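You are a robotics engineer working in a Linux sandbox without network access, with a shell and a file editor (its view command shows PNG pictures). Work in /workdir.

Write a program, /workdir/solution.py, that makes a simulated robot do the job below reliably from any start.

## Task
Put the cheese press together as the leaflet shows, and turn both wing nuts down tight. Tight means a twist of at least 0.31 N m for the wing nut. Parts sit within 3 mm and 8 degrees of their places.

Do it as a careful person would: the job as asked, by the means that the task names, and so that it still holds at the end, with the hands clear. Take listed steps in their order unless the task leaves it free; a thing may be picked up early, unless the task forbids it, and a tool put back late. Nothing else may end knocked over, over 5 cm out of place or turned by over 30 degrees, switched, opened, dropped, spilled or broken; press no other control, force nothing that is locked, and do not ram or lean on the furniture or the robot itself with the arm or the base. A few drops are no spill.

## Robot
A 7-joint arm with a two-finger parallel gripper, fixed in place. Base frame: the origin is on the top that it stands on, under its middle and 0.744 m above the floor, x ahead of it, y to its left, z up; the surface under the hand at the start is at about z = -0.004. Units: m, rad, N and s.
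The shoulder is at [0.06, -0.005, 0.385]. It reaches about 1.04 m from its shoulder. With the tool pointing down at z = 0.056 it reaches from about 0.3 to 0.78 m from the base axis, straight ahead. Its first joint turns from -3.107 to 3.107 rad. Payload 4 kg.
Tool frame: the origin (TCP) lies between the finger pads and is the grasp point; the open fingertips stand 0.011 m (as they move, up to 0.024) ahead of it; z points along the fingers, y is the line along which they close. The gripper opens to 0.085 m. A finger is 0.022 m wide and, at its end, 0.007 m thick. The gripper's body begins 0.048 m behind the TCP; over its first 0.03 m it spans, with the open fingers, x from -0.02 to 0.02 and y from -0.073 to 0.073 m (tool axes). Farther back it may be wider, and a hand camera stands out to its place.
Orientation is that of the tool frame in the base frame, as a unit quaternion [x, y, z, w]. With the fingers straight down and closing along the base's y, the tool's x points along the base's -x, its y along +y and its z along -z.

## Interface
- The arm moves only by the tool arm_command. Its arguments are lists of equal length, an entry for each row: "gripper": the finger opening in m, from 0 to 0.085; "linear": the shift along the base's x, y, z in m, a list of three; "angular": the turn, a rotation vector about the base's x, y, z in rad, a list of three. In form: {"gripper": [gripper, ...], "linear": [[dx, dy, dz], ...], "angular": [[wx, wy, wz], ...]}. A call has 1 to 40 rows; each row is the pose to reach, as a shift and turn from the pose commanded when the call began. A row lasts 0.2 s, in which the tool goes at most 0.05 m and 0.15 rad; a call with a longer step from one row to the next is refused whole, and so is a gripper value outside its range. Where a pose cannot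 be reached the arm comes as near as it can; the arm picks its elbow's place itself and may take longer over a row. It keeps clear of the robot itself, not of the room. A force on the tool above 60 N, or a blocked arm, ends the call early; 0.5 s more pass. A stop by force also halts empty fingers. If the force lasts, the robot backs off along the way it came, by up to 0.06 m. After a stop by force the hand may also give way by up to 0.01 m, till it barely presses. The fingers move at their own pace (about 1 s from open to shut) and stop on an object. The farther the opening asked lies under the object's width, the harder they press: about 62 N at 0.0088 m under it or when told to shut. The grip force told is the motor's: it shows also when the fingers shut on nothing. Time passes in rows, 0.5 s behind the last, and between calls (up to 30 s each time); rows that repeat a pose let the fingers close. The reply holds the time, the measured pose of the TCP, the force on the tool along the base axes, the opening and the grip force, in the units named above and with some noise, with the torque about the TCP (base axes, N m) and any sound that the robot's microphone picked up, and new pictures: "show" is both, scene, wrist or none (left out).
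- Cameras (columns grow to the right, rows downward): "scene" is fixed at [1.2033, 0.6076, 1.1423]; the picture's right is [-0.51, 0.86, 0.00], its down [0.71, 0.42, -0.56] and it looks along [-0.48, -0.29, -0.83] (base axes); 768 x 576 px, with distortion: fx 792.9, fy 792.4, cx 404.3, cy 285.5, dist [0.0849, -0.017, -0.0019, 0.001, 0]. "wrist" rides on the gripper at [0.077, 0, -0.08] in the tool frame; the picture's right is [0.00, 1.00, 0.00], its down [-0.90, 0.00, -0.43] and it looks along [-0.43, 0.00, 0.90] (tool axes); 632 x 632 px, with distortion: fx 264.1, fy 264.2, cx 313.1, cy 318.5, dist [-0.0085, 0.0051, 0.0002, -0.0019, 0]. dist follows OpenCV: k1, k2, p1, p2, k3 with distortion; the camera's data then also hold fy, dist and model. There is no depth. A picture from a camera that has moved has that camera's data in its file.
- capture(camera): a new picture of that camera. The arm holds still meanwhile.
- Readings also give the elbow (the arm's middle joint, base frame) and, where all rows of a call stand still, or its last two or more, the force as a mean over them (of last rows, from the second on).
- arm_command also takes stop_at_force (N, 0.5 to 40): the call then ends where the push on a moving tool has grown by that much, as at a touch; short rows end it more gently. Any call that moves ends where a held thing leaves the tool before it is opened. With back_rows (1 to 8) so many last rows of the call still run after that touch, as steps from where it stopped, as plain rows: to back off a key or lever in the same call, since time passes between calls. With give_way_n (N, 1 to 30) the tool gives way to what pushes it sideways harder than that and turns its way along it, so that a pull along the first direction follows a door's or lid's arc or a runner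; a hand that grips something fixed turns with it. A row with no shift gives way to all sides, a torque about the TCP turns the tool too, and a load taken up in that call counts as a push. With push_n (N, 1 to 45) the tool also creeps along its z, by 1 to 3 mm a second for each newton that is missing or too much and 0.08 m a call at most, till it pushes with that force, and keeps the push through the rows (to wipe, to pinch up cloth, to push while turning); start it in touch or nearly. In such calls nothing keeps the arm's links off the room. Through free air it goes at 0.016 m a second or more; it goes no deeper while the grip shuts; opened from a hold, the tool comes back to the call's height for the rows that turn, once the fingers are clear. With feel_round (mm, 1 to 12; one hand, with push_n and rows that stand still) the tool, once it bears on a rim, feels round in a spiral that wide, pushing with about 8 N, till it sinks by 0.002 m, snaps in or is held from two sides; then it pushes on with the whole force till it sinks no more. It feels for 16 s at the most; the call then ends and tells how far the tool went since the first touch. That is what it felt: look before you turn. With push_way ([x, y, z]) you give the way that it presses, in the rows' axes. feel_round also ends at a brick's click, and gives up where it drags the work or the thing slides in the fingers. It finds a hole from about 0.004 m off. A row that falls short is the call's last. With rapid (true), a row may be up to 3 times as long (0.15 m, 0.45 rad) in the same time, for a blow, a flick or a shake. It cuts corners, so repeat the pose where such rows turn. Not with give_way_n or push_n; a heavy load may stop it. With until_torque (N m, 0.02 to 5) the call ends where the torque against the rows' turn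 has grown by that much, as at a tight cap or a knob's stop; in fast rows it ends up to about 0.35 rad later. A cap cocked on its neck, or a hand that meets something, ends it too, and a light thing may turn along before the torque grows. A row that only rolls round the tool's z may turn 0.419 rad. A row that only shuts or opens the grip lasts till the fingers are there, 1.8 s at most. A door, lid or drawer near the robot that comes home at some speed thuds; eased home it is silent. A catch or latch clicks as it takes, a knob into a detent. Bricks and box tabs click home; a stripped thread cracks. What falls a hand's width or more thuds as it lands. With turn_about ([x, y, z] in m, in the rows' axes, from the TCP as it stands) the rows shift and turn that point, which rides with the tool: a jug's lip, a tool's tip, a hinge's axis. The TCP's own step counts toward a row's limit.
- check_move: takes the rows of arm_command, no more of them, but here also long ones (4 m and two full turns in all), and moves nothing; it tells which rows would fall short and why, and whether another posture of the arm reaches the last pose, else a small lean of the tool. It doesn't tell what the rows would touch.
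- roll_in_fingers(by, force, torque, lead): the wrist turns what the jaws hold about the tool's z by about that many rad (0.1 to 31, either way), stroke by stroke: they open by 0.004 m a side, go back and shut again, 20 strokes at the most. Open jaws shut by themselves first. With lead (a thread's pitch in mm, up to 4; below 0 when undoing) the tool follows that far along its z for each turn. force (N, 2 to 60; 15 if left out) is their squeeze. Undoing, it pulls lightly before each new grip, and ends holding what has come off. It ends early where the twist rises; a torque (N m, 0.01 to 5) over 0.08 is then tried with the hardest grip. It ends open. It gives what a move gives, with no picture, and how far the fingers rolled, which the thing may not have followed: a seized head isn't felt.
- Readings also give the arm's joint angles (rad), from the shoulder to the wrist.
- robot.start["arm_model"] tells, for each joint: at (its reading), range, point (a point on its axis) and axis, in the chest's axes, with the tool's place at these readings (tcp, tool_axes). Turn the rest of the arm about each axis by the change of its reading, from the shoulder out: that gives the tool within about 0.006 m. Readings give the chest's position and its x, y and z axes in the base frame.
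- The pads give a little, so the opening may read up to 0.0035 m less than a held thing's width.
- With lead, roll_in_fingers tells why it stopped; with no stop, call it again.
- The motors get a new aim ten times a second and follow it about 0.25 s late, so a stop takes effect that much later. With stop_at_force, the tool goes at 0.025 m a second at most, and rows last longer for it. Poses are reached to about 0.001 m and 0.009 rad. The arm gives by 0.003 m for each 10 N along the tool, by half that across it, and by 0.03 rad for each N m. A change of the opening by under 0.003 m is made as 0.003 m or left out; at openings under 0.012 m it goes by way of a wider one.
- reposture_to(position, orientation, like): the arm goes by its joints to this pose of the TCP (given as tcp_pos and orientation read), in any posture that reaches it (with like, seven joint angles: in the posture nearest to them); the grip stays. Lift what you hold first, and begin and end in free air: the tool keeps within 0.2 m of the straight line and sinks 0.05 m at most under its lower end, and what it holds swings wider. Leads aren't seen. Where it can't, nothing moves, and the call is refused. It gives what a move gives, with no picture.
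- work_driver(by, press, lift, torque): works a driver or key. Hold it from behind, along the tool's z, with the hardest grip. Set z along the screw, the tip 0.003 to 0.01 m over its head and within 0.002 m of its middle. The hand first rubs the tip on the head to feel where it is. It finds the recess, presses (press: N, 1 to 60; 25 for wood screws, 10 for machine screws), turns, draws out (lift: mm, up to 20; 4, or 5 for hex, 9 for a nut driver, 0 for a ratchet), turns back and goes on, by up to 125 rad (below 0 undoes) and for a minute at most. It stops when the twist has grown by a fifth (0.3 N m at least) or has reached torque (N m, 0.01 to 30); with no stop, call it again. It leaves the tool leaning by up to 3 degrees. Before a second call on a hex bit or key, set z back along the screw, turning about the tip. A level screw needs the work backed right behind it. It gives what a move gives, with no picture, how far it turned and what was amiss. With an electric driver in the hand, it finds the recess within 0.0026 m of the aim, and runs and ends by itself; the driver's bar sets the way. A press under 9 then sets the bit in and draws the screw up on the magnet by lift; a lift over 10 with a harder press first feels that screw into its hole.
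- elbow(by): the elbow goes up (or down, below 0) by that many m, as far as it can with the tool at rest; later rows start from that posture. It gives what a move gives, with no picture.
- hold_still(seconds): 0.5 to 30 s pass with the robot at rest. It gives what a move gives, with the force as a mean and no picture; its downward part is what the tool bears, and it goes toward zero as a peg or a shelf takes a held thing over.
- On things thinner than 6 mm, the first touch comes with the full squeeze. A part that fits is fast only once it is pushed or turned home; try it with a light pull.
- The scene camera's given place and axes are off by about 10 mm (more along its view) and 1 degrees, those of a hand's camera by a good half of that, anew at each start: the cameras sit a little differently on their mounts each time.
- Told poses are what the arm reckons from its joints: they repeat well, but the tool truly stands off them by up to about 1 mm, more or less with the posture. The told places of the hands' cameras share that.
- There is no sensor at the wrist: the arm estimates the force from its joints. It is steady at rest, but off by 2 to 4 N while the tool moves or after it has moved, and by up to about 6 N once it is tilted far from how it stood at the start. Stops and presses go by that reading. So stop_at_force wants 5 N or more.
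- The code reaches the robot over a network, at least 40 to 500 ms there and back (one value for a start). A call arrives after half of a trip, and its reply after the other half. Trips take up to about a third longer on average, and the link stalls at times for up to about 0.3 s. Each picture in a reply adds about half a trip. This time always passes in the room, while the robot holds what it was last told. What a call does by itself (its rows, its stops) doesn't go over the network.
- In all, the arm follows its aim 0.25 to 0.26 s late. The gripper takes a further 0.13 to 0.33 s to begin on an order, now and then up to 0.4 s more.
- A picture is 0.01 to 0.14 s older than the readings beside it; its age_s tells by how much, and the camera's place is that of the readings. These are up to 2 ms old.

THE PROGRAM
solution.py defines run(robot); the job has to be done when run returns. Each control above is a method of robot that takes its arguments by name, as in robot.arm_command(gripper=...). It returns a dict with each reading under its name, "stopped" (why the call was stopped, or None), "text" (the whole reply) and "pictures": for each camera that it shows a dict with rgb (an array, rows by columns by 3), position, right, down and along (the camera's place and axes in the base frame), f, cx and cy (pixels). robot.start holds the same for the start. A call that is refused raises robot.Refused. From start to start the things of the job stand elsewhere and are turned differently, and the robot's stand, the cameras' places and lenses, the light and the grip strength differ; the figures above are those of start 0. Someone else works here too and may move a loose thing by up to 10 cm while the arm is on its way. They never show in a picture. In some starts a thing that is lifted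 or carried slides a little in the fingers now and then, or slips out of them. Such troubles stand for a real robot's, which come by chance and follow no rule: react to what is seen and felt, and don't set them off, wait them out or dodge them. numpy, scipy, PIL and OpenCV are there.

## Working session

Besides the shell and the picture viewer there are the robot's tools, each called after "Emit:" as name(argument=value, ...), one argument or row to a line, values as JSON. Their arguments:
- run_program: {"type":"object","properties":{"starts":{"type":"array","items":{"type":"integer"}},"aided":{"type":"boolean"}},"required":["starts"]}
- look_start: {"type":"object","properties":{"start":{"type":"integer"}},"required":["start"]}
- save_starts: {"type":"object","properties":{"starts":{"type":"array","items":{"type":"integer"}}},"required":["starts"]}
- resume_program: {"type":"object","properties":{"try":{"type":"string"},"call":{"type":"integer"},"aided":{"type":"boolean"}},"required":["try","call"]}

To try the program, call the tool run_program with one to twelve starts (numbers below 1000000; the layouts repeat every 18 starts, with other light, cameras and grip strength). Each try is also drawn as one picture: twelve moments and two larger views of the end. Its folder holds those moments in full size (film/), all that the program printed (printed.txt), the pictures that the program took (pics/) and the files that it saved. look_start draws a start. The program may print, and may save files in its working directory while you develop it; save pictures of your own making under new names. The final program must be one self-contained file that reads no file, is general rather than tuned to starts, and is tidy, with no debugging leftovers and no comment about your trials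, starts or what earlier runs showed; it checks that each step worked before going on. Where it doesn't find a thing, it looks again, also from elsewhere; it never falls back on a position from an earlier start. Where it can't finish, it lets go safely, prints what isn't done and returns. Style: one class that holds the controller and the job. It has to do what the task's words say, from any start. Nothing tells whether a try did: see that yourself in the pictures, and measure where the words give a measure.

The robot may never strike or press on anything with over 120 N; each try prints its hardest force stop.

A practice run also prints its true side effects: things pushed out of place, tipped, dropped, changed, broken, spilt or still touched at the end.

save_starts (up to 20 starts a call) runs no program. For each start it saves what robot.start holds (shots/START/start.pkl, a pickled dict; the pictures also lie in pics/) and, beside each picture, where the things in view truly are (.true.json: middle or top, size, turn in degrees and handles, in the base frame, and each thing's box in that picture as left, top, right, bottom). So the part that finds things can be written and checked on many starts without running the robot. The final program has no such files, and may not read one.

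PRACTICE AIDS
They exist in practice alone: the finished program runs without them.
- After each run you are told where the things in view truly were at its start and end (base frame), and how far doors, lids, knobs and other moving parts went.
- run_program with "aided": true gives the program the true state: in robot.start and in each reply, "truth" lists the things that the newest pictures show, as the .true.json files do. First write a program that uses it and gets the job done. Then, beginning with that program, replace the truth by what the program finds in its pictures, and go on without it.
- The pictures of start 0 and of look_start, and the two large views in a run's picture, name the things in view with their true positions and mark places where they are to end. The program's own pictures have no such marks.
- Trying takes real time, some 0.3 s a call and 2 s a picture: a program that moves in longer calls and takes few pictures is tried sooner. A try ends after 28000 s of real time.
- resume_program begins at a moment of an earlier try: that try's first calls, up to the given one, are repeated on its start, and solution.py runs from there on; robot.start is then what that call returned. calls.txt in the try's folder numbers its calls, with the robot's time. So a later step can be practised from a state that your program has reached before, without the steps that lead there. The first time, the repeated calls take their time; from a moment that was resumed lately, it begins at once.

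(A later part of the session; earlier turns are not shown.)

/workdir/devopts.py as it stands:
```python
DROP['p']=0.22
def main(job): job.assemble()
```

```bash
cd /workdir && sed -n 1,400p src/50_press.py
```

```text
# ---------------------------------------------------------------------------------------------
# The job
# ---------------------------------------------------------------------------------------------

STEPS = [('pan', 0), ('mould', 0), ('follower', 0), ('pusher', 0), ('pressure bar', 0),
         ('spring', 1), ('spring', -1), ('top bar', 0), ('collar', 1), ('collar', -1), ('nut', 1), ('nut', -1)]
LARGE = [name for name, side in STEPS if not side]
HOME = np.array([0.53, 0.1, 0.33])
WORK_AREA = (np.array([0.5, 0.1, 0.0]), 0.55)
LEAD = 0.0015 / (2 * np.pi)     # how far a nut sinks for each rad
PRESS = 0.003                   # how far the hand aims below a nut that it turns
TIGHT = 0.31                    # N m
TOUCH = 7                       # N
ROWS = 40                       # in one call
PATIENCE = 8                    # setbacks in one step before the job is given up
FEELING_ROUND = round_about(0.0013, 6) + round_about(0.0026, 10) + round_about(0.004, 14)


class CheesePress:
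    """Finds the parts with the hand camera and fits them in the leaflet's order.
    A step that goes wrong raises RuntimeError and is tried again from a fresh look."""

    def __init__(self, robot):
        self.robot = robot
        self.opening = WIDE_OPEN
        self.mount = np.zeros(6)
        self.scenery = [solid(flat(SHOULDER), np.eye(3), radius=0.06, z=(0, 0.42)),
                        solid(np.array([0.0, 0.08, 0.0]), np.eye(3), (0.15, 0.18), z=(0, 0.1))]
        self.stand = self.table = self.leaflet = self.free_area = None
        self.loose, self.fitted, self.nuts, self.stand_views, self.decoys = [], [], {}, [], []
        self.setbacks, self.random = 0, np.random.default_rng(0)
        self.held = self.hold = None
        self.note(robot.start)

    # ----- the arm -----

    def note(self, reply, goal=None):
        """Takes in the readings.  Rows count from the commanded pose, the goal; where a call
        doesn't leave that known, the measured pose stands in for it."""
        self.p, self.R = np.array(reply['tcp_pos']), Rotation.from_quat(reply['orientation']).as_matrix()
        self.width, self.joints, self.elbow = reply['width'], reply['joint angles'], reply['elbow']
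        self.twist = reply['torque'][2]
        self.goal, self.arrivals = (goal, self.arrivals) if goal else ((self.p, self.R), 0)
        if self.held and not self.is_gripping(self.hold):
            name, self.held = self.held.name, None
            raise RuntimeError(f'the {name} slipped out of the fingers')

    def follow(self, poses, **options):
        """Runs the tool through the poses; tells whether it got to the last without a stop."""
        for first in range(0, len(poses), ROWS):
            rows, (p, axes) = poses[first:first + ROWS], self.goal
            reply = self.robot.arm_command(gripper=[float(self.opening)] * len(rows),
                                           linear=[(row[0] - p).tolist() for row in rows],
                                           angular=[rotvec(row[1] @ axes.T).tolist() for row in rows], **options)
            stopped = reply['stopped'] or any(key.startswith('out of reach') for key in reply)
            self.note(reply, None if stopped else rows[-1])
            if stopped:
                return False
        return True

    def is_gripping(self, hold):
        return max(hold.width - 0.0042, hold.shut + 0.0012) < self.width < hold.width + 0.005

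    def fly(self, poses):
        """Through free air, and to rest.  What is left over there corrects the goal."""
        if not self.follow(poses):
            raise RuntimeError("the hand didn't get to its place")
        p, axes = self.goal
        if norm(self.p - p) > 0.001:
            self.follow([self.goal] * 2)
        self.arrivals += 1
        share = 1 / min(self.arrivals, 3)
        self.goal = p + share * (self.p - p), rot(share * rotvec(self.R @ axes.T)) @ axes

    def move(self, p, axes=None, step=0.025):
        self.fly(line_between(self.goal, (p, self.goal[1] if axes is None else axes), step))

    def settle(self, p, axes):
        for _ in range(3):
            self.move(p, axes)
            if norm(self.p - p) < 0.0007:
                break

    def feel(self, p, axes, step=0.003, force=TOUCH):
        """A slow straight move that ends at a touch; tells whether there was one."""
        return not self.follow(line_between(self.goal, (p, axes), step), stop_at_force=force)

    def set_fingers(self, opening):
        self.opening = opening
        self.follow([self.goal] * 2)

    def rise_to(self, z):
        if z > self.p[2]:
            self.move(within_reach(at_height(self.goal[0], z), self.R))

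    def swing_to(self, p, axes):
        self.fly(swing_between(self.goal, (p, axes), self.joints[6]) + [(p, axes)])

    def travel(self, p, axes):
        """Up, round the base and down: above any loose part, wherever it is, and clear of all else."""
        if self.is_twisted():
            self.rise_to(self.rod_top())
        if self.is_twisted():
            self.go_home()
        spheres, bodies = self.spheres(self.width if self.held else WIDE_OPEN, self.held, self.hold), self.bodies()
        hang = max((spheres[:, 3] - spheres[:, :3] @ a[2]).max() for a in (self.R, axes))
        tallest = max([KINDS[part.name].height for part in self.loose] + [0]) * self.stand.scale * MM
        leaning = max(self.R[2, 2], axes[2, 2])
        lowest = max(self.table + tallest + hang + 0.01, SHOULDER[2] - 0.03 + HAND * leaning)
        for z in np.arange(lowest, 0.46, 0.02):
            up, over = ((within_reach(at_height(q, max(z, q[2])), a), a) for q, a in (self.goal, (p, axes)))
            swing = [up] + swing_between(up, over, self.joints[6])
            if clearance(*map(np.array, zip(*swing)), spheres, bodies, self.table).min() > 0.022:
                break
        way = line_between(self.goal, up) + swing + [over]
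        if leaning > -np.cos(0.4):
            self.fly(way)
            self.raise_elbow()
            way = []
        self.fly(way + line_between(over, (p, axes), 0.03))

    def is_twisted(self):
        """Whether the wrist is straight or bent back, from where rows may turn it right round."""
        return self.joints[5] < 0.3 or abs(self.joints[4]) > 1.9

    def raise_elbow(self):
        """Leaning the hand swings the elbow down and aside, where it could meet things."""
        lack = elbow_of(wrist_of(self.p, self.R))[2] - self.elbow[2]
        if lack > 0.02:
            self.note(self.robot.elbow(by=float(lack)))

    def go_home(self):
        """To the high pose from which the work is seen, with the elbow up and the wrist untwisted."""
        self.follow(line_between(self.goal, (within_reach(at_height(self.p, HOME[2] + 0.04), self.R), self.R)))
        out = float(bearing(HOME - SHOULDER))
        try:
            self.note(self.robot.reposture_to(position=HOME.tolist(), like=[out, 0.5, 0, 1.45, 0, 1.2, 0],
                                              orientation=Rotation.from_matrix(pointing_down(out)).as_quat().tolist()))
        except self.robot.Refused:
            self.swing_to(HOME, pointing_down(out))

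    # ----- what is where -----

    def seat_of(self, name, side):
        k = self.stand.scale * MM
        return make_part(name, self.stand.p + self.stand.R @ [side * ROD_SPAN * k, 0, KINDS[name].seat * k],
                         self.stand.R, self.stand.scale)

    def rod_top(self):
        return self.table + ROD_TOP * self.stand.scale * MM

    def fitted_bodies(self):
        return [body for step in self.fitted for body in solids_of(self.seat_of(*step))]

    def bodies(self, but=None, floor=-np.inf):
        """The solids that stand above a floor, but for those of one part."""
        plate, *rods = solids_of(self.stand)
        loose = [body for part in self.loose if part is not but for body in solids_of(part)]
        return self.scenery + [plate] * bool(floor < top_of(plate)) + rods + self.fitted_bodies() + loose

    def floors(self):
        """What parts may lie on besides the table: the stand's plate and the bottom of the loose pan."""
        k = self.stand.scale * MM
        return solids_of(self.stand)[:1] + [solid(pan.p, pan.R, radius=45 * k, z=(0, PAN_FLOOR * k))
                                            for pan in self.named('pan')]

    def floor_of(self, part):
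        floors = self.floors()[:1 if part.name == 'pan' else None]
        return max([top_of(body) for body in floors if distance(body, at_height(middle_of(part), body.p[2] + MM)) < 0]
                   + [self.table])

    def look(self):
        picture = self.robot.capture(camera='wrist')['pictures']['wrist']
        view = make_view(picture, (self.p, self.R), self.width, self.mount)
        view.screens = [body for step in self.fitted if step[0] != 'nut' for body in solids_of(self.seat_of(*step))]
        if self.leaflet:
            hide(view, top_face(self.leaflet))
        return view

    def look_round(self, turn=0.0):
        """Pictures of the whole work area; turn shifts their places round the base."""
        views = []
        for distance_out, sides in ((0.33, (-0.5, 0.2, 0.9)), (0.62, (0.95, 0.55, 0.15, -0.25))):
            for side in np.add(sides, turn):
                p = at_height(SHOULDER + heading(side) * distance_out, HOME[2])
                self.swing_to(p, pointing_down(side) @ rot(Y * 0.3))
                views.append(self.look())
        return views

    def get_bearings(self):
        """Calibrates the hand camera, then finds the stand, the leaflet and the loose parts."""
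        self.go_home()
        views = []
        for roll, tilt in ((2.4, 0 * X), (1.2, Y), (0, X), (0, -Y), (0, -X), (-1.2, Y), (-2.4, 0 * X)):
            self.swing_to(HOME, pointing_down(bearing(HOME - SHOULDER) + roll) @ rot(0.45 * tilt))
            views.append(self.look())
        views += self.look_round()
        pairs = matched_rays(views)
        self.mount = solve_mount(pairs)
        for view in views:
            remount(view, self.mount)
        self.stand = find_stand(views, *WORK_AREA)
        if self.stand.score < SURE:
            raise RuntimeError('the stand is not in sight')
        self.table = self.stand.p[2]
        self.leaflet = leaflet_solid(triangulated(pairs), self.table)
        if self.leaflet:
            self.scenery.append(self.leaflet)
            for view in views:
                hide(view, top_face(self.leaflet))
        self.update(views, *WORK_AREA, LIKELY)
        footprints = [points_of(part) for part in self.loose + [self.stand] if part.score > SURE]
        self.free_area = cv2.convexHull(np.vstack(footprints + [SHOULDER])[:, :2].astype(np.float32))

    def update(self, views, centre, half, least, focus=None):
        """Brings the loose parts within a square up to date.  One that isn't seen is kept, with no score."""
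        fine, coarse = (make_map(views, centre, half, step) for step in (0.002, 0.004))
        within = [part for part in self.loose if np.abs(flat(part.p - centre)).max() < half or not part.score]
        self.loose = [part for part in self.loose if all(part is not other for other in within)]
        for name in KINDS:
            wanted = sum(step[0] == name and step not in self.fitted for step in STEPS)
            unseen = [part for part in within if part.name == name]
            found = [part for part in (refit(part, views) for part in unseen) if self.has_room(part)]
            is_close_look = name == focus and least == SURE
            for tilt, floor in itertools.product(KINDS[name].rests, [self.table, *map(top_of, self.floors())]):
                if is_close_look or len(self.named(name)) + count_sure(found) < wanted:
                    found += sightings(resting(name, tilt, floor, self.stand.scale),
                                       coarse if name in LARGE and not is_close_look else fine, self.has_room)
            if name == focus and name in LARGE and not count_sure(found + self.named(name)):
                found += [part for part in strays(name, coarse, self.table, self.stand.scale) if part.score > SURE]
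            for part in sorted(found, key=lambda part: self.doubt(part) - part.score):
                if part.score > least and len(self.named(name)) < wanted and self.has_room(part):
                    self.loose.append(part)
                    unseen = sorted(unseen, key=lambda old: norm(old.p - part.p))[1:]
            self.loose += [posed(part, part.p) for part in unseen[:max(0, wanted - len(self.named(name)))]]

    def doubt(self, part):
        """Grows each time that such a part seemed to be there, but a closer look showed none."""
        return 0.08 * sum(decoy.name == part.name and norm(decoy.p - part.p) < 0.03 for decoy in self.decoys)

    def has_room(self, part):
        """Whether the part could lie there: on a floor, unless it is askew, and not in anything else."""
        if part.askew:
            room = min(distance(body, points_of(part)).min() for body in self.bodies())
            return is_upright(part) and min(room, part.p[2] - self.table) > -0.005
        floor = self.floor_of(part)
        return abs(bottom_of(part) - floor) < 0.002 and not is_taken(part, self.bodies(floor=floor))

    def named(self, name):
        return [part for part in self.loose if part.name == name]

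    def inspect(self, point, least_back=0.12):
        """Two pictures of a place from close by and different sides."""
        self.opening = WIDE_OPEN
        out = bearing(point - SHOULDER)
        lean = np.interp(norm(flat(point - SHOULDER)), (0.15, 0.35, 0.62, 0.9), (-0.45, 0, 0, 0.6))
        views = []
        for roll in np.array([0.8, -0.8]) * np.copysign(1, self.joints[6]):
            axes = rot(np.cross(heading(out), Z) * lean) @ pointing_down(out + roll)
            for back in np.arange(least_back, 0.4, 0.02):
                p = within_reach(point - axes[:, 2] * back, axes)
                if clearance(p, axes, hand_spheres(WIDE_OPEN), self.bodies(), self.table)[0] > 0.03:
                    break
            self.travel(p, axes)
            views.append(self.look())
        return views

    def find(self, name, near):
        """The loose part of that name that is nearest to a place, as seen from close by."""
        for _ in range(3):
            for _ in range(3):
                hints = [part for part in self.named(name) if part.score or not self.doubt(part)]
                if not hints:
                    break
                hint = min(hints, key=lambda part: norm(part.p - near) + self.doubt(part))
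                centre = middle_of(hint)
                views = self.inspect(centre, 0.17 if name.endswith('bar') else 0.12)
                self.update(views, centre, 0.13, SURE, name)
                for part in self.named(name):
                    if part.score > SURE and norm(flat(middle_of(part) - centre)) < 0.015:
                        return part, views
                self.decoys.append(hint)
            self.survey()
        raise RuntimeError(f'the {name} is not in sight')

    def survey(self):
        self.opening = WIDE_OPEN
        self.go_home()
        views = self.look_round(self.random.uniform(-0.2, 0.2))
        self.check_stand(views)
        for name, _ in self.to_do()[:1]:
            self.update(views, *WORK_AREA, LIKELY, name)

    def check_stand(self, views):
        """Follows the stand, should it have been shifted, or turned along with a nut."""
        seen = fit(self.stand, views, ON_TABLE)
        for side, angle in itertools.product(self.nuts if len(self.nuts) > 1 else [], np.arange(0.025, 0.3, 0.025)):
            rod, turn = self.seat_of('nut', side).p, rot(-Z * angle)
            guess = fit(posed(self.stand, rod + turn @ (self.stand.p - rod), turn @ self.stand.R), views, ON_TABLE)
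            seen = guess if guess.score > seen.score + 0.01 else seen
        if seen.score < SURE:
            guesses = candidates(make_map(views, self.stand.p, 0.15, 0.003), self.stand, np.arange(-0.8, 0.8, 0.03), 4)
            seen = likeliest([seen] + [fit(guess, views, ON_TABLE) for guess in guesses])
        if seen.score < LIKELY:
            raise RuntimeError('the stand is not in sight')
        if norm(seen.p - self.stand.p) + 0.09 * norm(rotvec(seen.R @ self.stand.R.T)) > 0.003:
            self.stand, self.stand_views = seen, []
        self.stand_views = self.stand_views[-3:] + views
        self.stand = fit(self.stand, self.stand_views, ON_TABLE)

    # ----- planning -----

    @staticmethod
    def spheres(opening, part=None, hold=None):
        """What may hit something, in the tool's axes: the hand and the part in it."""
        spheres = hand_spheres(opening)
        spheres[spheres[:, 3] > 0.015, 3] += 0.006
        if part is None:
            return spheres
        points = (outline(part)[::2] - hold.p) @ hold.R
        return np.vstack([spheres, np.column_stack([points, np.zeros(len(points))])])

    def effort(self, p, axes, spheres, bodies, floor=None):
        """How awkward each of the tool's poses is; infinite where it is out of reach or has no room."""
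        effort = np.full(len(p), np.inf)
        good = reachable(p, axes)
        if good.any():
            p, axes = p[good], axes[good]
            room = np.clip(clearance(p, axes, spheres, bodies, floor or self.table), 1e-6, 0.04)
            effort[good] = np.where(room > 0.0015, 0.008 / room + strain(p, axes), np.inf)
        return effort

    def ranked_holds(self, part):
        """The ways to take the part, with their costs; after setbacks, others get their chance."""
        floor = self.floor_of(part)
        ways = holds(part, floor)
        if not ways:
            return []
        p, axes = map(np.array, zip(*(tool_pose(part.p, part.R, hold) for hold in ways)))
        spheres, bodies = self.spheres(ways[0].open), self.bodies(part, floor)
        costs = np.max([self.effort(p - axes[..., 2] * back, axes, spheres, bodies, floor)
                        for back in (0, 0.025, 0.05)], 0)
        costs += [hold.cost + self.random.uniform(0, max(self.setbacks - 1, 0)) for hold in ways]
        return [(costs[i], ways[i]) for i in np.argsort(costs) if np.isfinite(costs[i])]

    def best_turn(self, seat, hold):
        """The turn about the vertical in which the part is best put on its seat, and the effort."""
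        turns = np.arange(0, 2 * np.pi, np.pi if is_bar(seat) else np.pi / 12)
        p, axes = tool_pose(seat.p, rot(np.outer(turns, Z)) @ seat.R, hold)
        spheres, bodies = self.spheres(hold.open), self.bodies()
        above = (ROD_TOP - KINDS[seat.name].seat) * seat.scale * MM + 0.03
        costs = np.max([self.effort(p + Z * up, axes, spheres, bodies) for up in (0.004, above)], 0)
        if seat.name == 'nut':
            costs -= 2 * roll_of(p, axes)
        return turns[np.argmin(costs)], costs.min()

    def best_spot(self, part, hold, tilt):
        """Where to set the part down, at that tilt, so that it is easy to take again."""
        rest = resting(part.name, tilt, self.table, part.scale)
        again = rest if abs(tilt) > 1 else resting(part.name, 0, self.table, part.scale)
        next_hold = min(holds(again, self.table), key=lambda way: way.cost + 0.01 * abs(way.R[2, 2] + 1))
        spots = np.array([(x, y, 0) for x in np.arange(0.1, 0.8, 0.025) for y in np.arange(-0.4, 0.7, 0.025)
                          if cv2.pointPolygonTest(self.free_area, (x, y), True) > -0.02])
        bodies = self.bodies(but=part)
        room = np.min([distance(body, spots + Z * (self.table + 0.01), filled=True) for body in bodies], 0)
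        spots, room = spots[room > 0.03], room[room > 0.03]
        turns = rot(np.outer(np.arange(0, 2 * np.pi, np.pi / 8), Z))
        spots, turns = np.repeat(spots, len(turns), 0), np.tile(turns, (len(spots), 1, 1))
        costs = 1.5 * norm(flat(spots - part.p)) + 0.03 / np.repeat(np.minimum(room, 0.08), 16)
        for pose, way, spheres in ((rest, hold, self.spheres(hold.open, part, hold)),
                                   (again, next_hold, self.spheres(next_hold.open))):
            good = np.isfinite(costs)
            costs[good] += self.effort(*tool_pose(spots[good] + pose.p, turns[good] @ pose.R, way), spheres, bodies)
        if not np.isfinite(costs).any():
            raise RuntimeError(f'there is no free spot for the {part.name}')
        best = np.argmin(costs)
        return posed(part, spots[best] + rest.p, turns[best] @ rest.R)

    def best_drag(self, part):
        """The tool's pose, opening and shift that draw the part to where it can be taken,
        or that tip a bar from its edge onto its face."""
        floor, points, ways = self.floor_of(part), points_of(part), []
        bodies, on_edge = self.bodies(floor=floor), is_bar(part) and not is_upright(part)
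        first = bearing(part.R[:, 0] if has_heading(part) else part.p - SHOULDER)
        for quarter in (1, 3) if on_edge else range(4):
            back = heading(first + quarter * np.pi / 2)
            p, axes, opening = hooks(part, floor, back)
            costs = tilt_of(-axes)
            for way in np.arange(0, 0.17, 0.02):
                costs += 0.2 + self.effort(p - back * way, axes, self.spheres(opening), bodies, floor) / (1 + 100 * way)
                costs += 2 * sum(distance(body, points - back * way).min() < -0.002 for body in bodies)
                if np.isinf(costs).all():
                    break
                if way > 0.03 and (on_edge or self.ranked_holds(posed(part, part.p - back * (way - 0.025)))):
                    best = np.argmin(costs)
                    ways.append((costs[best], p[best], axes[best], opening, way * (0.3 * on_edge * Z - back)))
                    break
        if not ways:
```

```bash
cd /workdir && sed -n 400,800p src/50_press.py
```

```text
        if not ways:
            raise RuntimeError(f'there is no way to take the {part.name}')
        return min(ways, key=lambda way: way[0])[1:]

    # ----- handling -----

    def drag(self, part):
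        """Moves a part that can't be taken as it lies with the fingers' edges."""
        self.loose = [other for other in self.loose if other is not part]
        self.decoys.append(part)
        p, axes, self.opening, shift = self.best_drag(part)
        self.travel(p + Z * 0.04, axes)
        if self.feel(p, axes):
            self.move(self.p + Z * 0.001)
        self.feel(self.goal[0] + shift, axes, force=12)
        moved = posed(part, part.p + shift)
        moved.score = SURE
        self.loose.append(moved)
        self.move(self.p - unit(shift) * 0.004)
        self.rise_to(self.p[2] + 0.06)
        return moved

    def pick_up(self, part, hold, views):
        self.opening = hold.open
        p, axes = tool_pose(part.p, part.R, hold)
        self.travel(p - axes[:, 2] * 0.05, axes)
        view = self.look()
        seen = refit(part, [view])
        if seen.score < LIKELY or norm(seen.p - part.p) > 0.005:
            raise RuntimeError(f'the {part.name} is no longer where it was')
        seen = refit(part, views + [view])
        p, axes = tool_pose(seen.p, seen.R, hold)
        self.settle(p - axes[:, 2] * 0.03, axes)
        if hold.above_floor is None:
            if self.feel(p, axes) and norm(self.p - p) > 0.003:
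                raise RuntimeError(f'the fingers met something beside the {part.name}')
        else:
            advance = (fingertip(hold.width) - fingertip(hold.open)) * -axes[2, 2]
            self.feel(p, axes)
            self.feel(p - Z * (advance + 0.005), axes, step=0.0015)
            if self.p[2] > p[2] + 0.003:
                raise RuntimeError(f'the fingers met something beside the {part.name}')
            p = at_height(p, self.p[2] + advance + hold.above_floor)
        self.settle(p, axes)
        self.set_fingers(hold.shut)
        if not self.is_gripping(hold):
            raise RuntimeError(f'the fingers missed the {part.name}')
        self.loose = [other for other in self.loose if other is not part]
        centred = seen.p + self.R[:, 1] * np.dot(self.p - p, self.R[:, 1])
        self.held, self.hold = seen, taken_at(hold, posed(seen, centred), self.p, self.R)
        self.move(within_reach(self.goal[0] + Z * 0.02, self.R), step=0.008)

    def in_hand(self):
        return posed(self.held, *part_pose(self.p, self.R, self.hold))

    def let_go(self):
        self.held = None
        self.set_fingers(self.hold.open)

    def set_down(self, spot):
        p, axes = tool_pose(spot.p, spot.R, self.hold)
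        self.travel(p + Z * 0.03, axes)
        self.feel(p - Z * 0.012, axes, step=0.002)
        self.let_go()
        if tilt_of(spot.R) < 1:
            spot = posed(spot, at_height(spot.p, self.table), rot(Z * bearing(spot.R[:, 0])))
        spot.score = SURE
        self.loose.append(spot)
        self.rise_to(self.p[2] + 0.06)

    def check_hold(self, view):
        """Follows a part that has slid down in the fingers; a pinched wall has to be taken anew."""
        part = self.in_hand()
        seen = max((fit(posed(part, part.p - Z * sag), [view], [SHIFT_Z]) for sag in np.arange(0, 0.014, 0.0015)),
                   key=lambda seen: seen.score - 8 * norm(seen.p - part.p))
        is_pinched = GRIPS[part.name].out
        if part.p[2] - seen.p[2] > (0.008 if is_pinched else 0.0042):
            self.hold = taken_at(self.hold, seen, self.p, self.R)
            if is_pinched:
                raise RuntimeError(f'the {part.name} has slid in the fingers')

    def aim(self, name, side, turn):
        """The tool's pose for the held part on its seat, after a look at both."""
        view = self.look()
        self.check_hold(view)
        part = self.in_hand()
        hide(view, points_of(part))
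        self.check_stand([view])
        seat = self.seat_of(name, side)
        return tool_pose(seat.p, rot(Z * turn) @ seat.R, self.hold)

    def find_middle(self, p, axes):
        """The middle of the play that the held part has in what guides it, found by pushing each way."""
        p = at_height(p, self.p[2])
        for shift, turn in [(X, 0), (Y, 0)] + [(0 * X, 0.02)] * is_bar(self.held):
            ends = []
            for sign in (1, -1):
                self.follow([(p + sign * 0.0022 * shift, rot(Z * sign * turn) @ axes)] * 2)
                ends.append((np.dot(self.p - p, shift), rotvec(self.R @ axes.T)[2] * bool(turn)))
            along, about = np.mean(ends, 0)
            p, axes = p + along * shift, rot(Z * about) @ axes
        return p, axes

    def lower(self, p, axes):
        """Lowers the held part till the tool is at p's height, feeling round where it catches."""
        spec, k, z = KINDS[self.held.name], self.stand.scale * MM, p[2]
        shifts, shift = iter(FEELING_ROUND), 0
        for _ in FEELING_ROUND:
            self.settle(at_height(p + shift, self.p[2]), axes)
            for _ in range(2):
                self.feel(at_height(p + shift, z - 0.003), axes, step=0.0025)
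                if self.p[2] - z < min(0.55 * (spec.ledge - spec.seat) * k, 0.006):
                    return
            is_guided = self.p[2] - z < (spec.entry - spec.seat) * k - 0.008
            self.move(self.p + Z * 0.003)
            p, axes, shift = (*self.find_middle(p + shift, axes), 0) if is_guided else (p, axes, next(shifts))
        raise RuntimeError(f"the {self.held.name} doesn't go in")

    def insert(self, name, side, turn):
        spec, k = KINDS[name], self.stand.scale * MM
        seat = self.seat_of(name, side)
        p, axes = tool_pose(seat.p, rot(Z * turn) @ seat.R, self.hold)
        self.travel(p + Z * ((ROD_TOP - spec.seat) * k + 0.03), axes)
        p, axes = self.aim(name, side, turn)
        self.settle(at_height(p, self.p[2]), axes)
        if self.feel(p + Z * ((spec.entry - spec.seat) * k + 0.008), axes, step=0.005, force=10):
            raise RuntimeError(f'the {name} met something on its way down')
        p, axes = self.aim(name, side, turn)
        if name == 'nut':
            self.start_nut(side, p, axes)
        else:
            self.lower(p, axes)
        self.let_go()
        self.rise_over_press()
        if not self.is_seated(name, side, [self.look()]):
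            raise RuntimeError(f'the {name} is not seen on its seat')

    def rise_over_press(self):
        self.rise_to(self.rod_top() + 0.06)

    def is_seated(self, name, side, views):
        self.check_stand(views)
        seat = self.seat_of(name, side)
        if name == 'nut':
            nut = self.nuts.setdefault(side, Record(side=side, depth=0.001))
            nut.part = seen = upright_nut(posed(seat, at_height(seat.p, self.rod_top() - nut.depth)), views)
        else:
            seen = fit(seat, views, ON_TABLE if has_heading(seat) else [SHIFT_X, SHIFT_Y])
        self.last_seen = seen, seat
        return seen.score > LIKELY and norm(flat(seen.p - seat.p)) < (0.009 if name == 'spring' else 0.0035)

    # ----- the nuts -----

    def roll(self, angle, lift=0.0, lead=0.0, rows=None, **options):
        """Lifts the hand, then turns it about the vertical; tells whether it got through without a stop."""
        (p, axes), angles = self.goal, np.linspace(0, angle, rows or int(np.ceil(abs(angle) / 0.24)) + 1)
        return self.follow([(p + Z * (lift + lead * a), rot(Z * a) @ axes) for a in angles], **options)

    def mean_twist(self):
        readings = []
        for _ in range(4):
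            self.roll(0)
            readings.append(self.twist)
        return np.mean(readings)

    def start_nut(self, side, p, axes):
        """Sets the held nut on its rod and turns it under a light push, till it withstands a light pull."""
        above, angle = self.p[2], roll_of(p, axes) + np.pi / 2
        for shift in [0] + FEELING_ROUND[:16]:
            self.settle(at_height(p + shift, above), axes)
            self.feel(p + shift - Z * 0.003, axes, step=0.001)
            self.roll(-angle, lift=-0.0012, lead=LEAD)
            z = self.p[2]
            self.roll(0, lift=0.0032)
            if self.p[2] - z < 0.0008:
                self.roll(0, lift=-0.0015)
                self.nuts[side] = Record(side=side, depth=0.001 + angle * LEAD)
                return
            self.roll(angle, lift=-0.002, lead=LEAD)
        raise RuntimeError("the nut doesn't take on its thread")

    def straddle(self, nut, hold):
        """Brings the open fingers round a started nut, with room to turn it on."""
        from_afar = norm(flat(self.p - nut.part.p)) > 0.01
        if from_afar:
            self.rise_over_press()
            self.opening = hold.open
            p, axes = self.stroke_start(nut, hold)
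            self.travel(p + Z * 0.04, axes)
        view = self.look()
        if from_afar:
            self.check_stand([view])
            nut.part.p = at_height(self.seat_of('nut', nut.side).p, nut.part.p[2])
        seen = upright_nut(nut.part, [view])
        if seen.score < LIKELY:
            raise RuntimeError('the nut is not seen on its rod')
        nut.part = seen
        p, axes = self.stroke_start(nut, hold)
        self.swing_to(at_height(p, max(p[2], self.p[2])), axes)
        if self.feel(p, axes, step=0.005) and self.p[2] > p[2] + 0.003:
            raise RuntimeError('the fingers met something beside the nut')

    @staticmethod
    def stroke_start(nut, hold):
        poses = [tool_pose(nut.part.p, rot(Z * (bearing(nut.part.R[:, 0]) + turn)), hold) for turn in (0, np.pi)]
        return min(poses, key=lambda pose: abs(roll_of(*pose) - 0.6))

    def stroke(self, nut, hold, angle):
        """Grips the nut and turns it down, pressing so that the stand stays; tells whether it came to a stop."""
        self.set_fingers(hold.shut)
        if not self.is_gripping(hold):
            raise RuntimeError('the fingers missed the nut')
        yaw = bearing(self.R[:, 0])
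        is_free = self.roll(-angle, lift=-PRESS, lead=LEAD, rows=ROWS, until_torque=0.4)
        turned = wrap(yaw - bearing(self.R[:, 0]) - angle / 2) + angle / 2
        nut.depth += turned * LEAD
        nut.part = posed(nut.part, nut.part.p - Z * turned * LEAD, rot(-Z * turned) @ nut.part.R)
        return not (is_free and self.is_gripping(hold))

    def wind(self, torque):
        """Winds the wrist against a nut at its stop, till the reading comes to that torque."""
        self.roll(0, lift=-2 * PRESS)
        for _ in range(25):
            if self.twist > torque and self.mean_twist() > torque:
                break
            self.roll(-0.008)

    def run_down(self, nut, depth):
        """Turns a started nut down by half turns, till it is that deep or comes to a stop."""
        hold, _ = turning_holds(self.stand.scale)
        self.straddle(nut, hold)
        while nut.depth < depth:
            p, axes = self.stroke_start(nut, hold)
            self.roll(roll_of(p, axes) - roll_of(*self.goal), lift=p[2] - self.goal[0][2])
            stopped = self.stroke(nut, hold, roll_of(p, axes) + np.pi / 2)
            self.set_fingers(hold.open)
            if stopped:
                return

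    def tighten(self, nut):
        """Turns the nut on till it bears well over the twist that is asked for."""
        _, hold = turning_holds(self.stand.scale)
        for _ in range(6):
            self.straddle(nut, hold)
            idle = self.mean_twist()
            if not self.stroke(nut, hold, 0.8):
                self.set_fingers(hold.open)
                self.run_down(nut, nut.depth + 0.002)
                continue
            self.wind(idle + 1.8 * TIGHT)
            nut.twist = self.mean_twist()
            self.set_fingers(hold.open)
            nut.twist -= self.mean_twist()
            if nut.twist > 1.4 * TIGHT:
                return
        raise RuntimeError("a nut doesn't come tight")

    def tighten_nuts(self):
        """Turns the nuts down in turn, so that the top bar stays level, till one is still tight after the other."""
        first, second = self.nuts[-1], self.nuts[1]
        way = self.rod_top() - self.seat_of('nut', 1).p[2]
        self.run_down(first, way + 0.001)
        for nut in (second, first):
            self.run_down(nut, way + 0.004)
            self.tighten(nut)
        for nut in (second, first) * 2:
            depth = nut.depth
            self.tighten(nut)
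            if nut.depth - depth < 0.6 * LEAD:
                self.rise_over_press()
                return
        raise RuntimeError("the nuts don't stay tight")

    # ----- the steps -----

    def fit_part(self, name, side):
        """Takes a part of that name, by way of a free spot if need be, and puts it on its seat."""
        near = self.seat_of(name, side).p
        for shifts in range(6):
            part, views = self.find(name, near)
            hold, turn = self.choose(part, self.seat_of(name, side), shifts)
            if turn is not None:
                self.pick_up(part, hold, views)
                self.insert(name, side, turn)
                return
            near = (self.shift(part, hold, views) if hold else self.drag(part)).p
        raise RuntimeError(f'the {name} cannot be brought into a good grip')

    def choose(self, part, seat, shifts):
        """The best hold, if any, and, if that one brings the part straight to its seat, its turn there.
        The more often the part has been shifted, the less a further shift is worth."""
        best = (np.inf, None, None)
        for cost, hold in self.ranked_holds(part):
            if cost > best[0]:
                break
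            turn, more = None, 0.0 if hold.direct else 1.0 + 2 * shifts
            if hold.direct and is_upright(part):
                turn, more = self.best_turn(seat, hold)
            if cost + more < best[0]:
                best = (cost + more, hold, turn)
        return best[1:]

    def shift(self, part, hold, views):
        """Moves a part to a free spot, and stands it up if the hold allows."""
        tilt = 0 if is_upright(part) else righting_tilt(hold) if hold.direct else tilt_of(part.R)
        spot = self.best_spot(part, hold, tilt)
        self.pick_up(part, hold, views)
        self.set_down(spot)
        return spot

    def empty_pan(self):
        """Takes out whatever lies in the pan."""
        for _ in range(4):
            pan, _ = self.find('pan', self.stand.p)
            inside = [part for part in self.loose if norm(flat(part.p - pan.p)) < 0.05 and part is not pan]
            if not inside:
                return
            part, views = self.find(inside[0].name, pan.p)
            for _, hold in self.ranked_holds(part)[:1]:
                self.shift(part, hold, views)
        raise RuntimeError('the pan cannot be emptied')

    def to_do(self):
        return [step for step in STEPS if step not in self.fitted]

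    def work(self):
        if self.free_area is None:
            self.get_bearings()
        for name, side in self.to_do():
            if name == 'pan':
                self.empty_pan()
            self.fit_part(name, side)
            self.fitted.append((name, side))
            self.setbacks = 0
        self.tighten_nuts()

    def get_clear(self):
        """Draws the hand back and up, and puts aside what it holds."""
        if not self.held:
            self.set_fingers(max(self.opening, self.hold.open) if self.hold else self.opening)
        top = self.rod_top() + 0.03
        if self.held:
            top += self.p[2] - self.in_hand().p[2]
        if self.p[2] < top and self.feel(within_reach(at_height(self.p, top), self.R), self.R, 0.005, 12):
            self.held = None
            raise RuntimeError('the hand is caught')
        if self.held:
            part = self.in_hand()
            self.set_down(self.best_spot(part, self.hold, 0 if is_upright(part) else tilt_of(self.held.R)))

    def recover(self):
        """Clears the hand and sees afresh how things lie; the part in work may have come to its seat."""
        self.get_clear()
        self.survey()
        for name, side in self.to_do()[:1]:
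            seat = self.seat_of(name, side)
            lying_about = sum(part.score > SURE and not part.askew for part in self.named(name))
            if lying_about < sum(step[0] == name for step in self.to_do()):
                if self.is_seated(name, side, self.inspect(middle_of(seat))):
                    self.loose = [part for part in self.loose if part.name != name or part.score > SURE and side]
                    self.fitted.append((name, side))
                    self.setbacks = 0

    def give_up(self):
        """Lets go where nothing falls, and tells what is left."""
        for last_chance in (False, False, True):
            try:
                if self.held and last_chance and self.feel(at_height(self.p, self.table), self.R):
                    self.held = None
                if self.table is not None:
                    self.get_clear()
                break
            except (RuntimeError, self.robot.Refused) as trouble:
                print(f'While letting go: {trouble}.')
        left = [f'fitting the {name}' for name, _ in self.to_do()] + ['turning the wing nuts down tight']
        print(f"Not done: {', '.join(left)}.")

    def assemble(self):
        while self.setbacks < PATIENCE:
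            try:
                if self.setbacks and self.free_area is not None:
                    self.recover()
                self.work()
                print('The press is put together, and both wing nuts are tight.')
                return
            except (RuntimeError, self.robot.Refused) as trouble:
                print(f'Setback: {trouble}.')
                self.setbacks += 1
        self.give_up()


def run(robot):
    CheesePress(robot).assemble()
```

```bash
cd /workdir && cat devtail.py dev.py s17.py s25.py show.sh; ls; ls runs | tail -12
```

```text
# ===== development only =====
import pickle, time, sys, os, traceback, functools
np.set_printoptions(precision=4, suppress=True, linewidth=200)
NAMES={'cheese press stand':'stand','whey pan':'pan','cheese mould':'mould','follower disc':'follower','pusher block':'pusher','pressure bar':'pressure bar','top bar':'top bar','coil spring':'spring','thrust collar':'collar','wing nut':'nut','cheese press leaflet':'leaflet'}
STD=['stopped','text','time','tcp_pos','orientation','contact_force','mean force','torque','width','grip_force','joint angles','elbow',"joints allow a turn about the tool's z of",'chest position','chest axes','truth','pictures','taken']
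class Spy:
    def __init__(s, robot):
        s._r=robot; s.start=robot.start; s.Refused=robot.Refused; s.n=0; s.truth=robot.start.get('truth',[]); s.calls=open('dev_calls.txt','w'); s.views=[]; s.t=0
    def __getattr__(s, name):
        f=getattr(s._r, name)
        def g(**k):
            s.n+=1; dropped=False
            if name=='arm_command' and DROP.get('at') and JOB[0].held:
                row=max(0,int((DROP['at']-s.t)/0.2))
                if row<len(k['gripper']):
                    k={a:(b[:row+1]+[b[row]]*2)[:40] for a,b in k.items() if a in ('gripper','linear','angular')}
                    k['gripper'][max(row-1,0):]=[min(0.085,JOB[0].width+0.012)]*len(k['gripper'][max(row-1,0):]); DROP['at']=None; dropped=True
            try: r=f(**k)
            except s.Refused as e:
                say('REFUSED', name, e); raise
            if dropped: r['stopped']='dev drop'
            if r.get('pictures'): s.truth=r.get('truth',[])
            extra={a:b for a,b in r.items() if a not in STD and not a.startswith(('stopped in','hardest press','stops so far'))}
            opt={a:b for a,b in k.items() if a not in ('gripper','linear','angular')}
            s.t=r.get('time',s.t)
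            if 'tcp_pos' in r:
                print(s.n,name,len(k.get('gripper',[])),opt,'t',r['time'],r['tcp_pos'],'F',r.get('mean force',r['contact_force']),'T',r['torque'],'w',r['width'],r['grip_force'],'q',np.round(r['joint angles'],2),(r['stopped'] or '')[:70],extra or '',file=s.calls,flush=True)
            if extra and name=='arm_command' and (list(extra)!=['heard'] or True) and not opt.get('push_n'): say('   !',str(extra)[:250])
            if r['stopped'] and 'as much as was asked' not in r['stopped'] and not opt.get('until_torque'): say('   ! STOP',r['stopped'][:200])
            return r
        return g
SPY=None; STATES={}; DROP={'p':0}; JOB=[]; RNG=np.random.default_rng()
def arm_drop(s,r,*a): DROP['at']=SPY.t+RNG.uniform(0.5,8) if RNG.random()<DROP['p'] else None
LOG=open('log.txt','w')
def say(*a): print('[%d]'%SPY.n,*a,file=LOG,flush=True)
def desc(p): return '%s %s yaw %.0f tilt %.0f sc %.2f'%(p.name,np.round(middle_of(p)*1000,1),np.degrees(bearing(p.R[:,0])),np.degrees(tilt_of(p.R)),p.score)
def vs_truth(p):
    T=[o for o in SPY.truth if NAMES.get(o['name'])==p.name]
    if not T: return ''
    o=min(T,key=lambda o:norm(middle_of(p)-o['centre'])); return '(err %s yaw %d tilt %s)'%(np.round((middle_of(p)-o['centre'])*1000,1),o['yaw'],o['tilt'])
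def hook(name, before=None, after=None):
    f=getattr(CheesePress,name)
    @functools.wraps(f)
    def g(self,*a,**k):
        if before: before(self,*a,**k)
        r=f(self,*a,**k)
        if after: after(self,r,*a,**k)
        return r
    setattr(CheesePress,name,g)
def state(s): return {k:v for k,v in vars(s).items() if k not in ('robot','reply','grip_view','stand_views')}
def checkpoint(s,*a,**k):
    STATES[SPY.n]=pickle.dumps(state(s))
def keep(s,v):
    who=[f.name for f in traceback.extract_stack() if f.name not in ('g','keep')][-1]
    cv2.imwrite('v%04d.png'%SPY.n,v.rgb[:,:,::-1]); checkpoint(s)
    SPY.views.append(dict(n=SPY.n,who=who,K=v.K,told=v.told,tool=v.tool,opening=v.opening,mount=s.mount,truth=SPY.truth,held=s.held,hold=s.hold,stand=s.stand,loose=list(s.loose),fitted=list(s.fitted)))
def hold_desc(h,part):
    a=part.R@h.R; return 'direct %s lean %.0f skew %.0f yaw %.0f p %s'%(h.direct,np.degrees(np.arcsin(a[2,0])),np.degrees(np.arcsin(a[2,1])),np.degrees(bearing(a[:,0])),np.round(h.p*1000,1))
hook('look',after=keep)
hook('get_bearings',after=lambda s,r:say('mount',np.round(s.mount*1000,1),'table %.4f scale %.3f'%(s.table,s.stand.scale),desc(s.stand),'leaflet',len(s.scenery)>2,'scores',[(p.name[:3],round(p.score,2)) for p in s.loose]))
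hook('find',after=lambda s,r,*a:say('found',desc(r[0]),vs_truth(r[0])))
hook('survey',after=lambda s,r:say('SURVEY',[(p.name[:3],round(p.score,2)) for p in s.loose]))
hook('pick_up',before=lambda s,part,hold,v:say('  pick',hold_desc(hold,part)),after=lambda s,r,part,hold,v:say('  held w %.1f (%.1f) hold %s q %s'%(s.width*1000,hold.width*1000,np.round(s.hold.p*1000,1),np.round(s.joints,2))))
hook('pick_up',after=arm_drop)
hook('let_go',before=lambda s:DROP.update(at=None))
hook('set_down',before=lambda s,spot:say('  set down',desc(spot)))
hook('best_drag',after=lambda s,r,part:say('  drag',np.round(r[0],3),'lean %.0f'%np.degrees(tilt_of(-r[1])),r[2],np.round(r[3],3)))
hook('aim',after=lambda s,r,*a:say('  aim',np.round(r[0]*1000,1),'stand',np.round(s.stand.p[:2]*1000,1),'%.2f deg sc %.2f'%(np.degrees(bearing(s.stand.R[:,0])),s.stand.score),'q',np.round(s.joints,2)))
hook('lower',after=lambda s,r,p,*a:say('  lowered: off',np.round((s.p-p)*1000,1)))
hook('find_middle',after=lambda s,r,p,a:say('  middle at z %.1f'%(s.p[2]*1000),np.round((r[0]-p)[:2]*1000,2),np.round(rotvec(r[1]@a.T)[2]*1000)))
hook('is_seated',after=lambda s,r,*a:say('  seated',r,'sc %.2f'%s.last_seen[0].score,np.round((s.last_seen[0].p-s.last_seen[1].p)*1000,1),vs_truth(s.last_seen[1])))
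hook('straddle',after=lambda s,r,nut,h:say('  straddle',desc(nut.part),vs_truth(nut.part)))
hook('stroke',after=lambda s,r,nut,h,a:(r or h.width<0.03) and say('  stroke',r,'depth %.2f'%(nut.depth*1000),'w',s.width,'q',np.round(s.joints,2)))
hook('tighten',after=lambda s,r,nut:say('  twist %.2f'%nut.twist))
hook('tighten_nuts',before=checkpoint)
hook('recover',before=lambda s:(say('RECOVER t',SPY.t),checkpoint(s)))
hook('fit_part',before=lambda s,*a:(say('=====',a,'t',SPY.t),checkpoint(s)))
import builtins
def print(*a,**k):
    builtins.print(*a,**k)
    if 'file' not in k: say('>>>',*a)
RESUME=None
exec(open('/workdir/devopts.py').read())
def run(robot):
    global SPY
    SPY=Spy(robot); job=CheesePress(SPY); t=time.time(); JOB.append(job)
    if RESUME:
        vars(job).update(pickle.loads(pickle.load(open('/workdir/runs/%s/states.pkl'%RESUME[0],'rb'))[RESUME[1]])); SPY.n=RESUME[1]
        job.note(robot.start,job.goal); [vars(p).setdefault("askew",False) for p in job.loose]
    try: main(job)
    except KeyboardInterrupt: checkpoint(job); say('halted')
    finally:
        pickle.dump(SPY.views,open('views.pkl','wb')); pickle.dump(STATES,open('states.pkl','wb')); say('end t',SPY.t,'real %.0f'%(time.time()-t))
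import glob,pickle,time,sys,json
for _f in sorted(glob.glob('/workdir/src/*.py')): exec(compile(open(_f).read(),_f,'exec'))
from mont import mont
np.set_printoptions(precision=4,suppress=True,linewidth=170)
NAMES={'cheese press stand':'stand','whey pan':'pan','cheese mould':'mould','follower disc':'follower','pusher block':'pusher','pressure bar':'pressure bar','top bar':'top bar','coil spring':'spring','thrust collar':'collar','wing nut':'nut','cheese press leaflet':'leaflet'}
def view_of(r,mount):
    return make_view(r['pictures']['wrist'],(np.array(r['tcp_pos']),Rotation.from_quat(r['orientation']).as_matrix()),r['width'],mount)
def calib(vs):
    pairs=matched_rays(vs); m=solve_mount(pairs)
    for v in vs: remount(v,m)
    return m,pairs
def overlay(v,part,half=None,k=None,edges=None):
    P,T=visible_edges(part,v.p); uv=project(v,P); ok=sample(v.free,uv[None])[0]>0
    c=(uv.min(0)+uv.max(0))/2; half=half or int(min(316,np.ptp(uv,axis=0).max()*0.6+6)); k=k or 160/half
    M=np.array([[k,0,k*(half-c[0])],[0,k,k*(half-c[1])]])
    im=cv2.warpAffine(v.rgb[:,:,::-1],M,(int(2*half*k),)*2,flags=cv2.INTER_CUBIC)
    for u,o in zip(uv@M[:,:2].T+M[:,2],ok): cv2.circle(im,tuple(np.round(u*8).astype(int)),9,(0,255,0) if o else (255,0,255),-1,cv2.LINE_AA,3)
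    cv2.putText(im,'%s %.2f'%(part.name,part.score),(4,16),0,0.55,(0,255,255),2)
    return im
def truth_of(L):
    out=[]
    for r in L:
        for o in r.get('truth',[]):
            if not any(o['name']==t['name'] and norm(np.array(o['centre'])-t['centre'])<0.01 for t in out): out.append(o)
    return out
class Views:
    def __init__(s,d):
        s.d=d; s.r={r['n']:r for r in pickle.load(open(f'/workdir/runs/{d}/views.pkl','rb'))}; s.m=list(s.r.values())[-1]['mount']
    def __iter__(s): return iter(s.r)
    def __contains__(s,n): return n in s.r
    def who(s,n): return s.r[n]['who']
    def __getitem__(s,n):
        r=s.r[n]; v=Record(rgb=cv2.imread(f'/workdir/runs/{s.d}/v%04d.png'%n)[:,:,::-1].copy(),K=r['K'],told=r['told'],tool=r['tool'],opening=r['opening'],info=Record(**r))
        remount(v,s.m); return v
load_views=Views
from s15 import *
# all view sets of a run: (kind, first, last)
def sets(V):
    out=[]; ns=sorted(V); i=0
    while i<len(ns):
        w=V.who(ns[i])
        if w=='get_bearings': out.append(('first',ns[i:i+14])); i+=14
        elif w=='look_round': out.append(('survey',ns[i:i+7])); i+=7
        elif w=='inspect': out.append(('inspect',ns[i:i+2])); i+=2
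        else: i+=1
    return out
def job_for(d,V,kind,ns,S={}):
    if d not in S: S.clear(); S[d]=pickle.load(open(f'runs/{d}/states.pkl','rb'))
    n=ns[-1] if kind!='first' else min(k for k in S[d] if k>ns[-1])
    job=CheesePress.__new__(CheesePress); job.leaflet=None; job.decoys=[]; vars(job).update(pickle.loads(S[d][n])); job.stand_views=[]
    if job.leaflet is None and len(job.scenery)>2: job.leaflet=job.scenery[2]
    return job
if __name__=='__main__':
    d='030_start13'; V=load_views(d)
    for kind,ns in sets(V):
        if ns[0]>400 and ns[0]<540:
            job=job_for(d,V,kind,ns); vs=[prep(job,V[n]) for n in ns]; job.loose=[p for p in job.loose if p.name!='nut']
            c=(WORK_AREA if kind!='inspect' else (np.array([0.575,0,0]),0.13))
            F=sightings('nut',make_map(vs,*c,0.002),job.table,job.stand.scale,job.has_room)
            print(kind,ns[-1],[(np.round(f.p[:2]*1000).astype(int).tolist(),round(np.degrees(tilt_of(f.R))),round(f.score,2),round(job.doubt(f),2),len(best_views(vs,middle_of(f)))) for f in F[:5]])
from s17 import *
# overlay the true pose of a part in the view set ending at n:  run n name
def truth_part(job,o):
    nm=NAMES[o['name']]; t=np.radians(o['tilt']); p=resting(nm,t,job.table,job.stand.scale); R=rot(Z*np.radians(o['yaw']))
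    p.R=R@p.R; p.p=p.p+(np.array(o['centre'])-middle_of(p))*[1,1,abs(o['centre'][2]-middle_of(p)[2])>0.004]; return p
def case(d,n,name,near=None,k=2):
    V=load_views(d); kind,ns=[s for s in sets(V) if s[1][-1]>=n][0]; job=job_for(d,V,kind,ns); vs=[prep(job,V[m]) for m in ns]
    T=[o for o in truth_of([vars(v.info) for v in vs]) if NAMES.get(o['name'])==name]
    o=min(T,key=lambda o:norm(np.array(o['centre'])[:2]-(near or vs[0].tool[0][:2]))); p=truth_part(job,o)
    G=[p] if is_upright(p) else [posed(p,middle_of(p)+rot(Z*t)@(p.p-middle_of(p)),rot(Z*t)@p.R) for t in np.arange(0,6.28,0.15)]
    r=likeliest(refit(g,vs) for g in G); bv=best_views(vs,middle_of(r))
    print(d,kind,ns[-1],o['centre'],o['yaw'],o['tilt'],'fit',middle_of(r),round(r.score,2),np.round([support(r,[v]) for v in bv],2))
    return [overlay(v,r) for v in (bv+vs)[:k]],job,vs,r
if __name__=='__main__':
    ims=[]
    for a in sys.argv[1:]: ims+=eval('case(%s)'%a)[0]
    ims+=[ims[0]*0]*(-len(ims)%4); cv2.imwrite('v/a1.png',np.vstack([np.hstack(ims[i:i+4]) for i in range(0,len(ims),4)]))
show () 
{ 
    awk -v a=$2 -v b=$3 '$1>=a && $1<=b' runs/$1/dev_calls.txt | sed -E 's/arm_command //; s/the commanded pose.*//; s/until_torque/UT/; s/stop_at_force/SF/' | cut -c1-${4:-215}
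}
__pycache__
build.sh
cal.py
dev.py
devopts.py
devtail.py
ed.py
exp1.py
exp2.py
kin.py
lay.py
lib.py
mont.py
o1.txt
o2.txt
p1.py
p2.py
p3.py
p4.py
p5.py
p6.py
p7.py
pics
prof.py
prof2.py
prof3.py
runs
s10.py
s11.py
s12.py
s13.py
s14.py
s15.py
s16.py
s17.py
s18.py
s19.py
s2.py
s20.py
s21.py
s22.py
s23.py
s24.py
s25.py
s26.py
s3.py
s4.py
s5.py
s6.py
s7.py
s8.py
s9.py
shots
show.sh
solution.py
src
start0
survey_exp.py
t1.py
t2.py
t3.py
t4.py
t5.py
t6.py
t7.py
v
030_start8
030_start9
031_start8
032_start11
034_start19
034_start20
034_start21
034_start22
034_start24
034_start25
034_start26
034_start34
```

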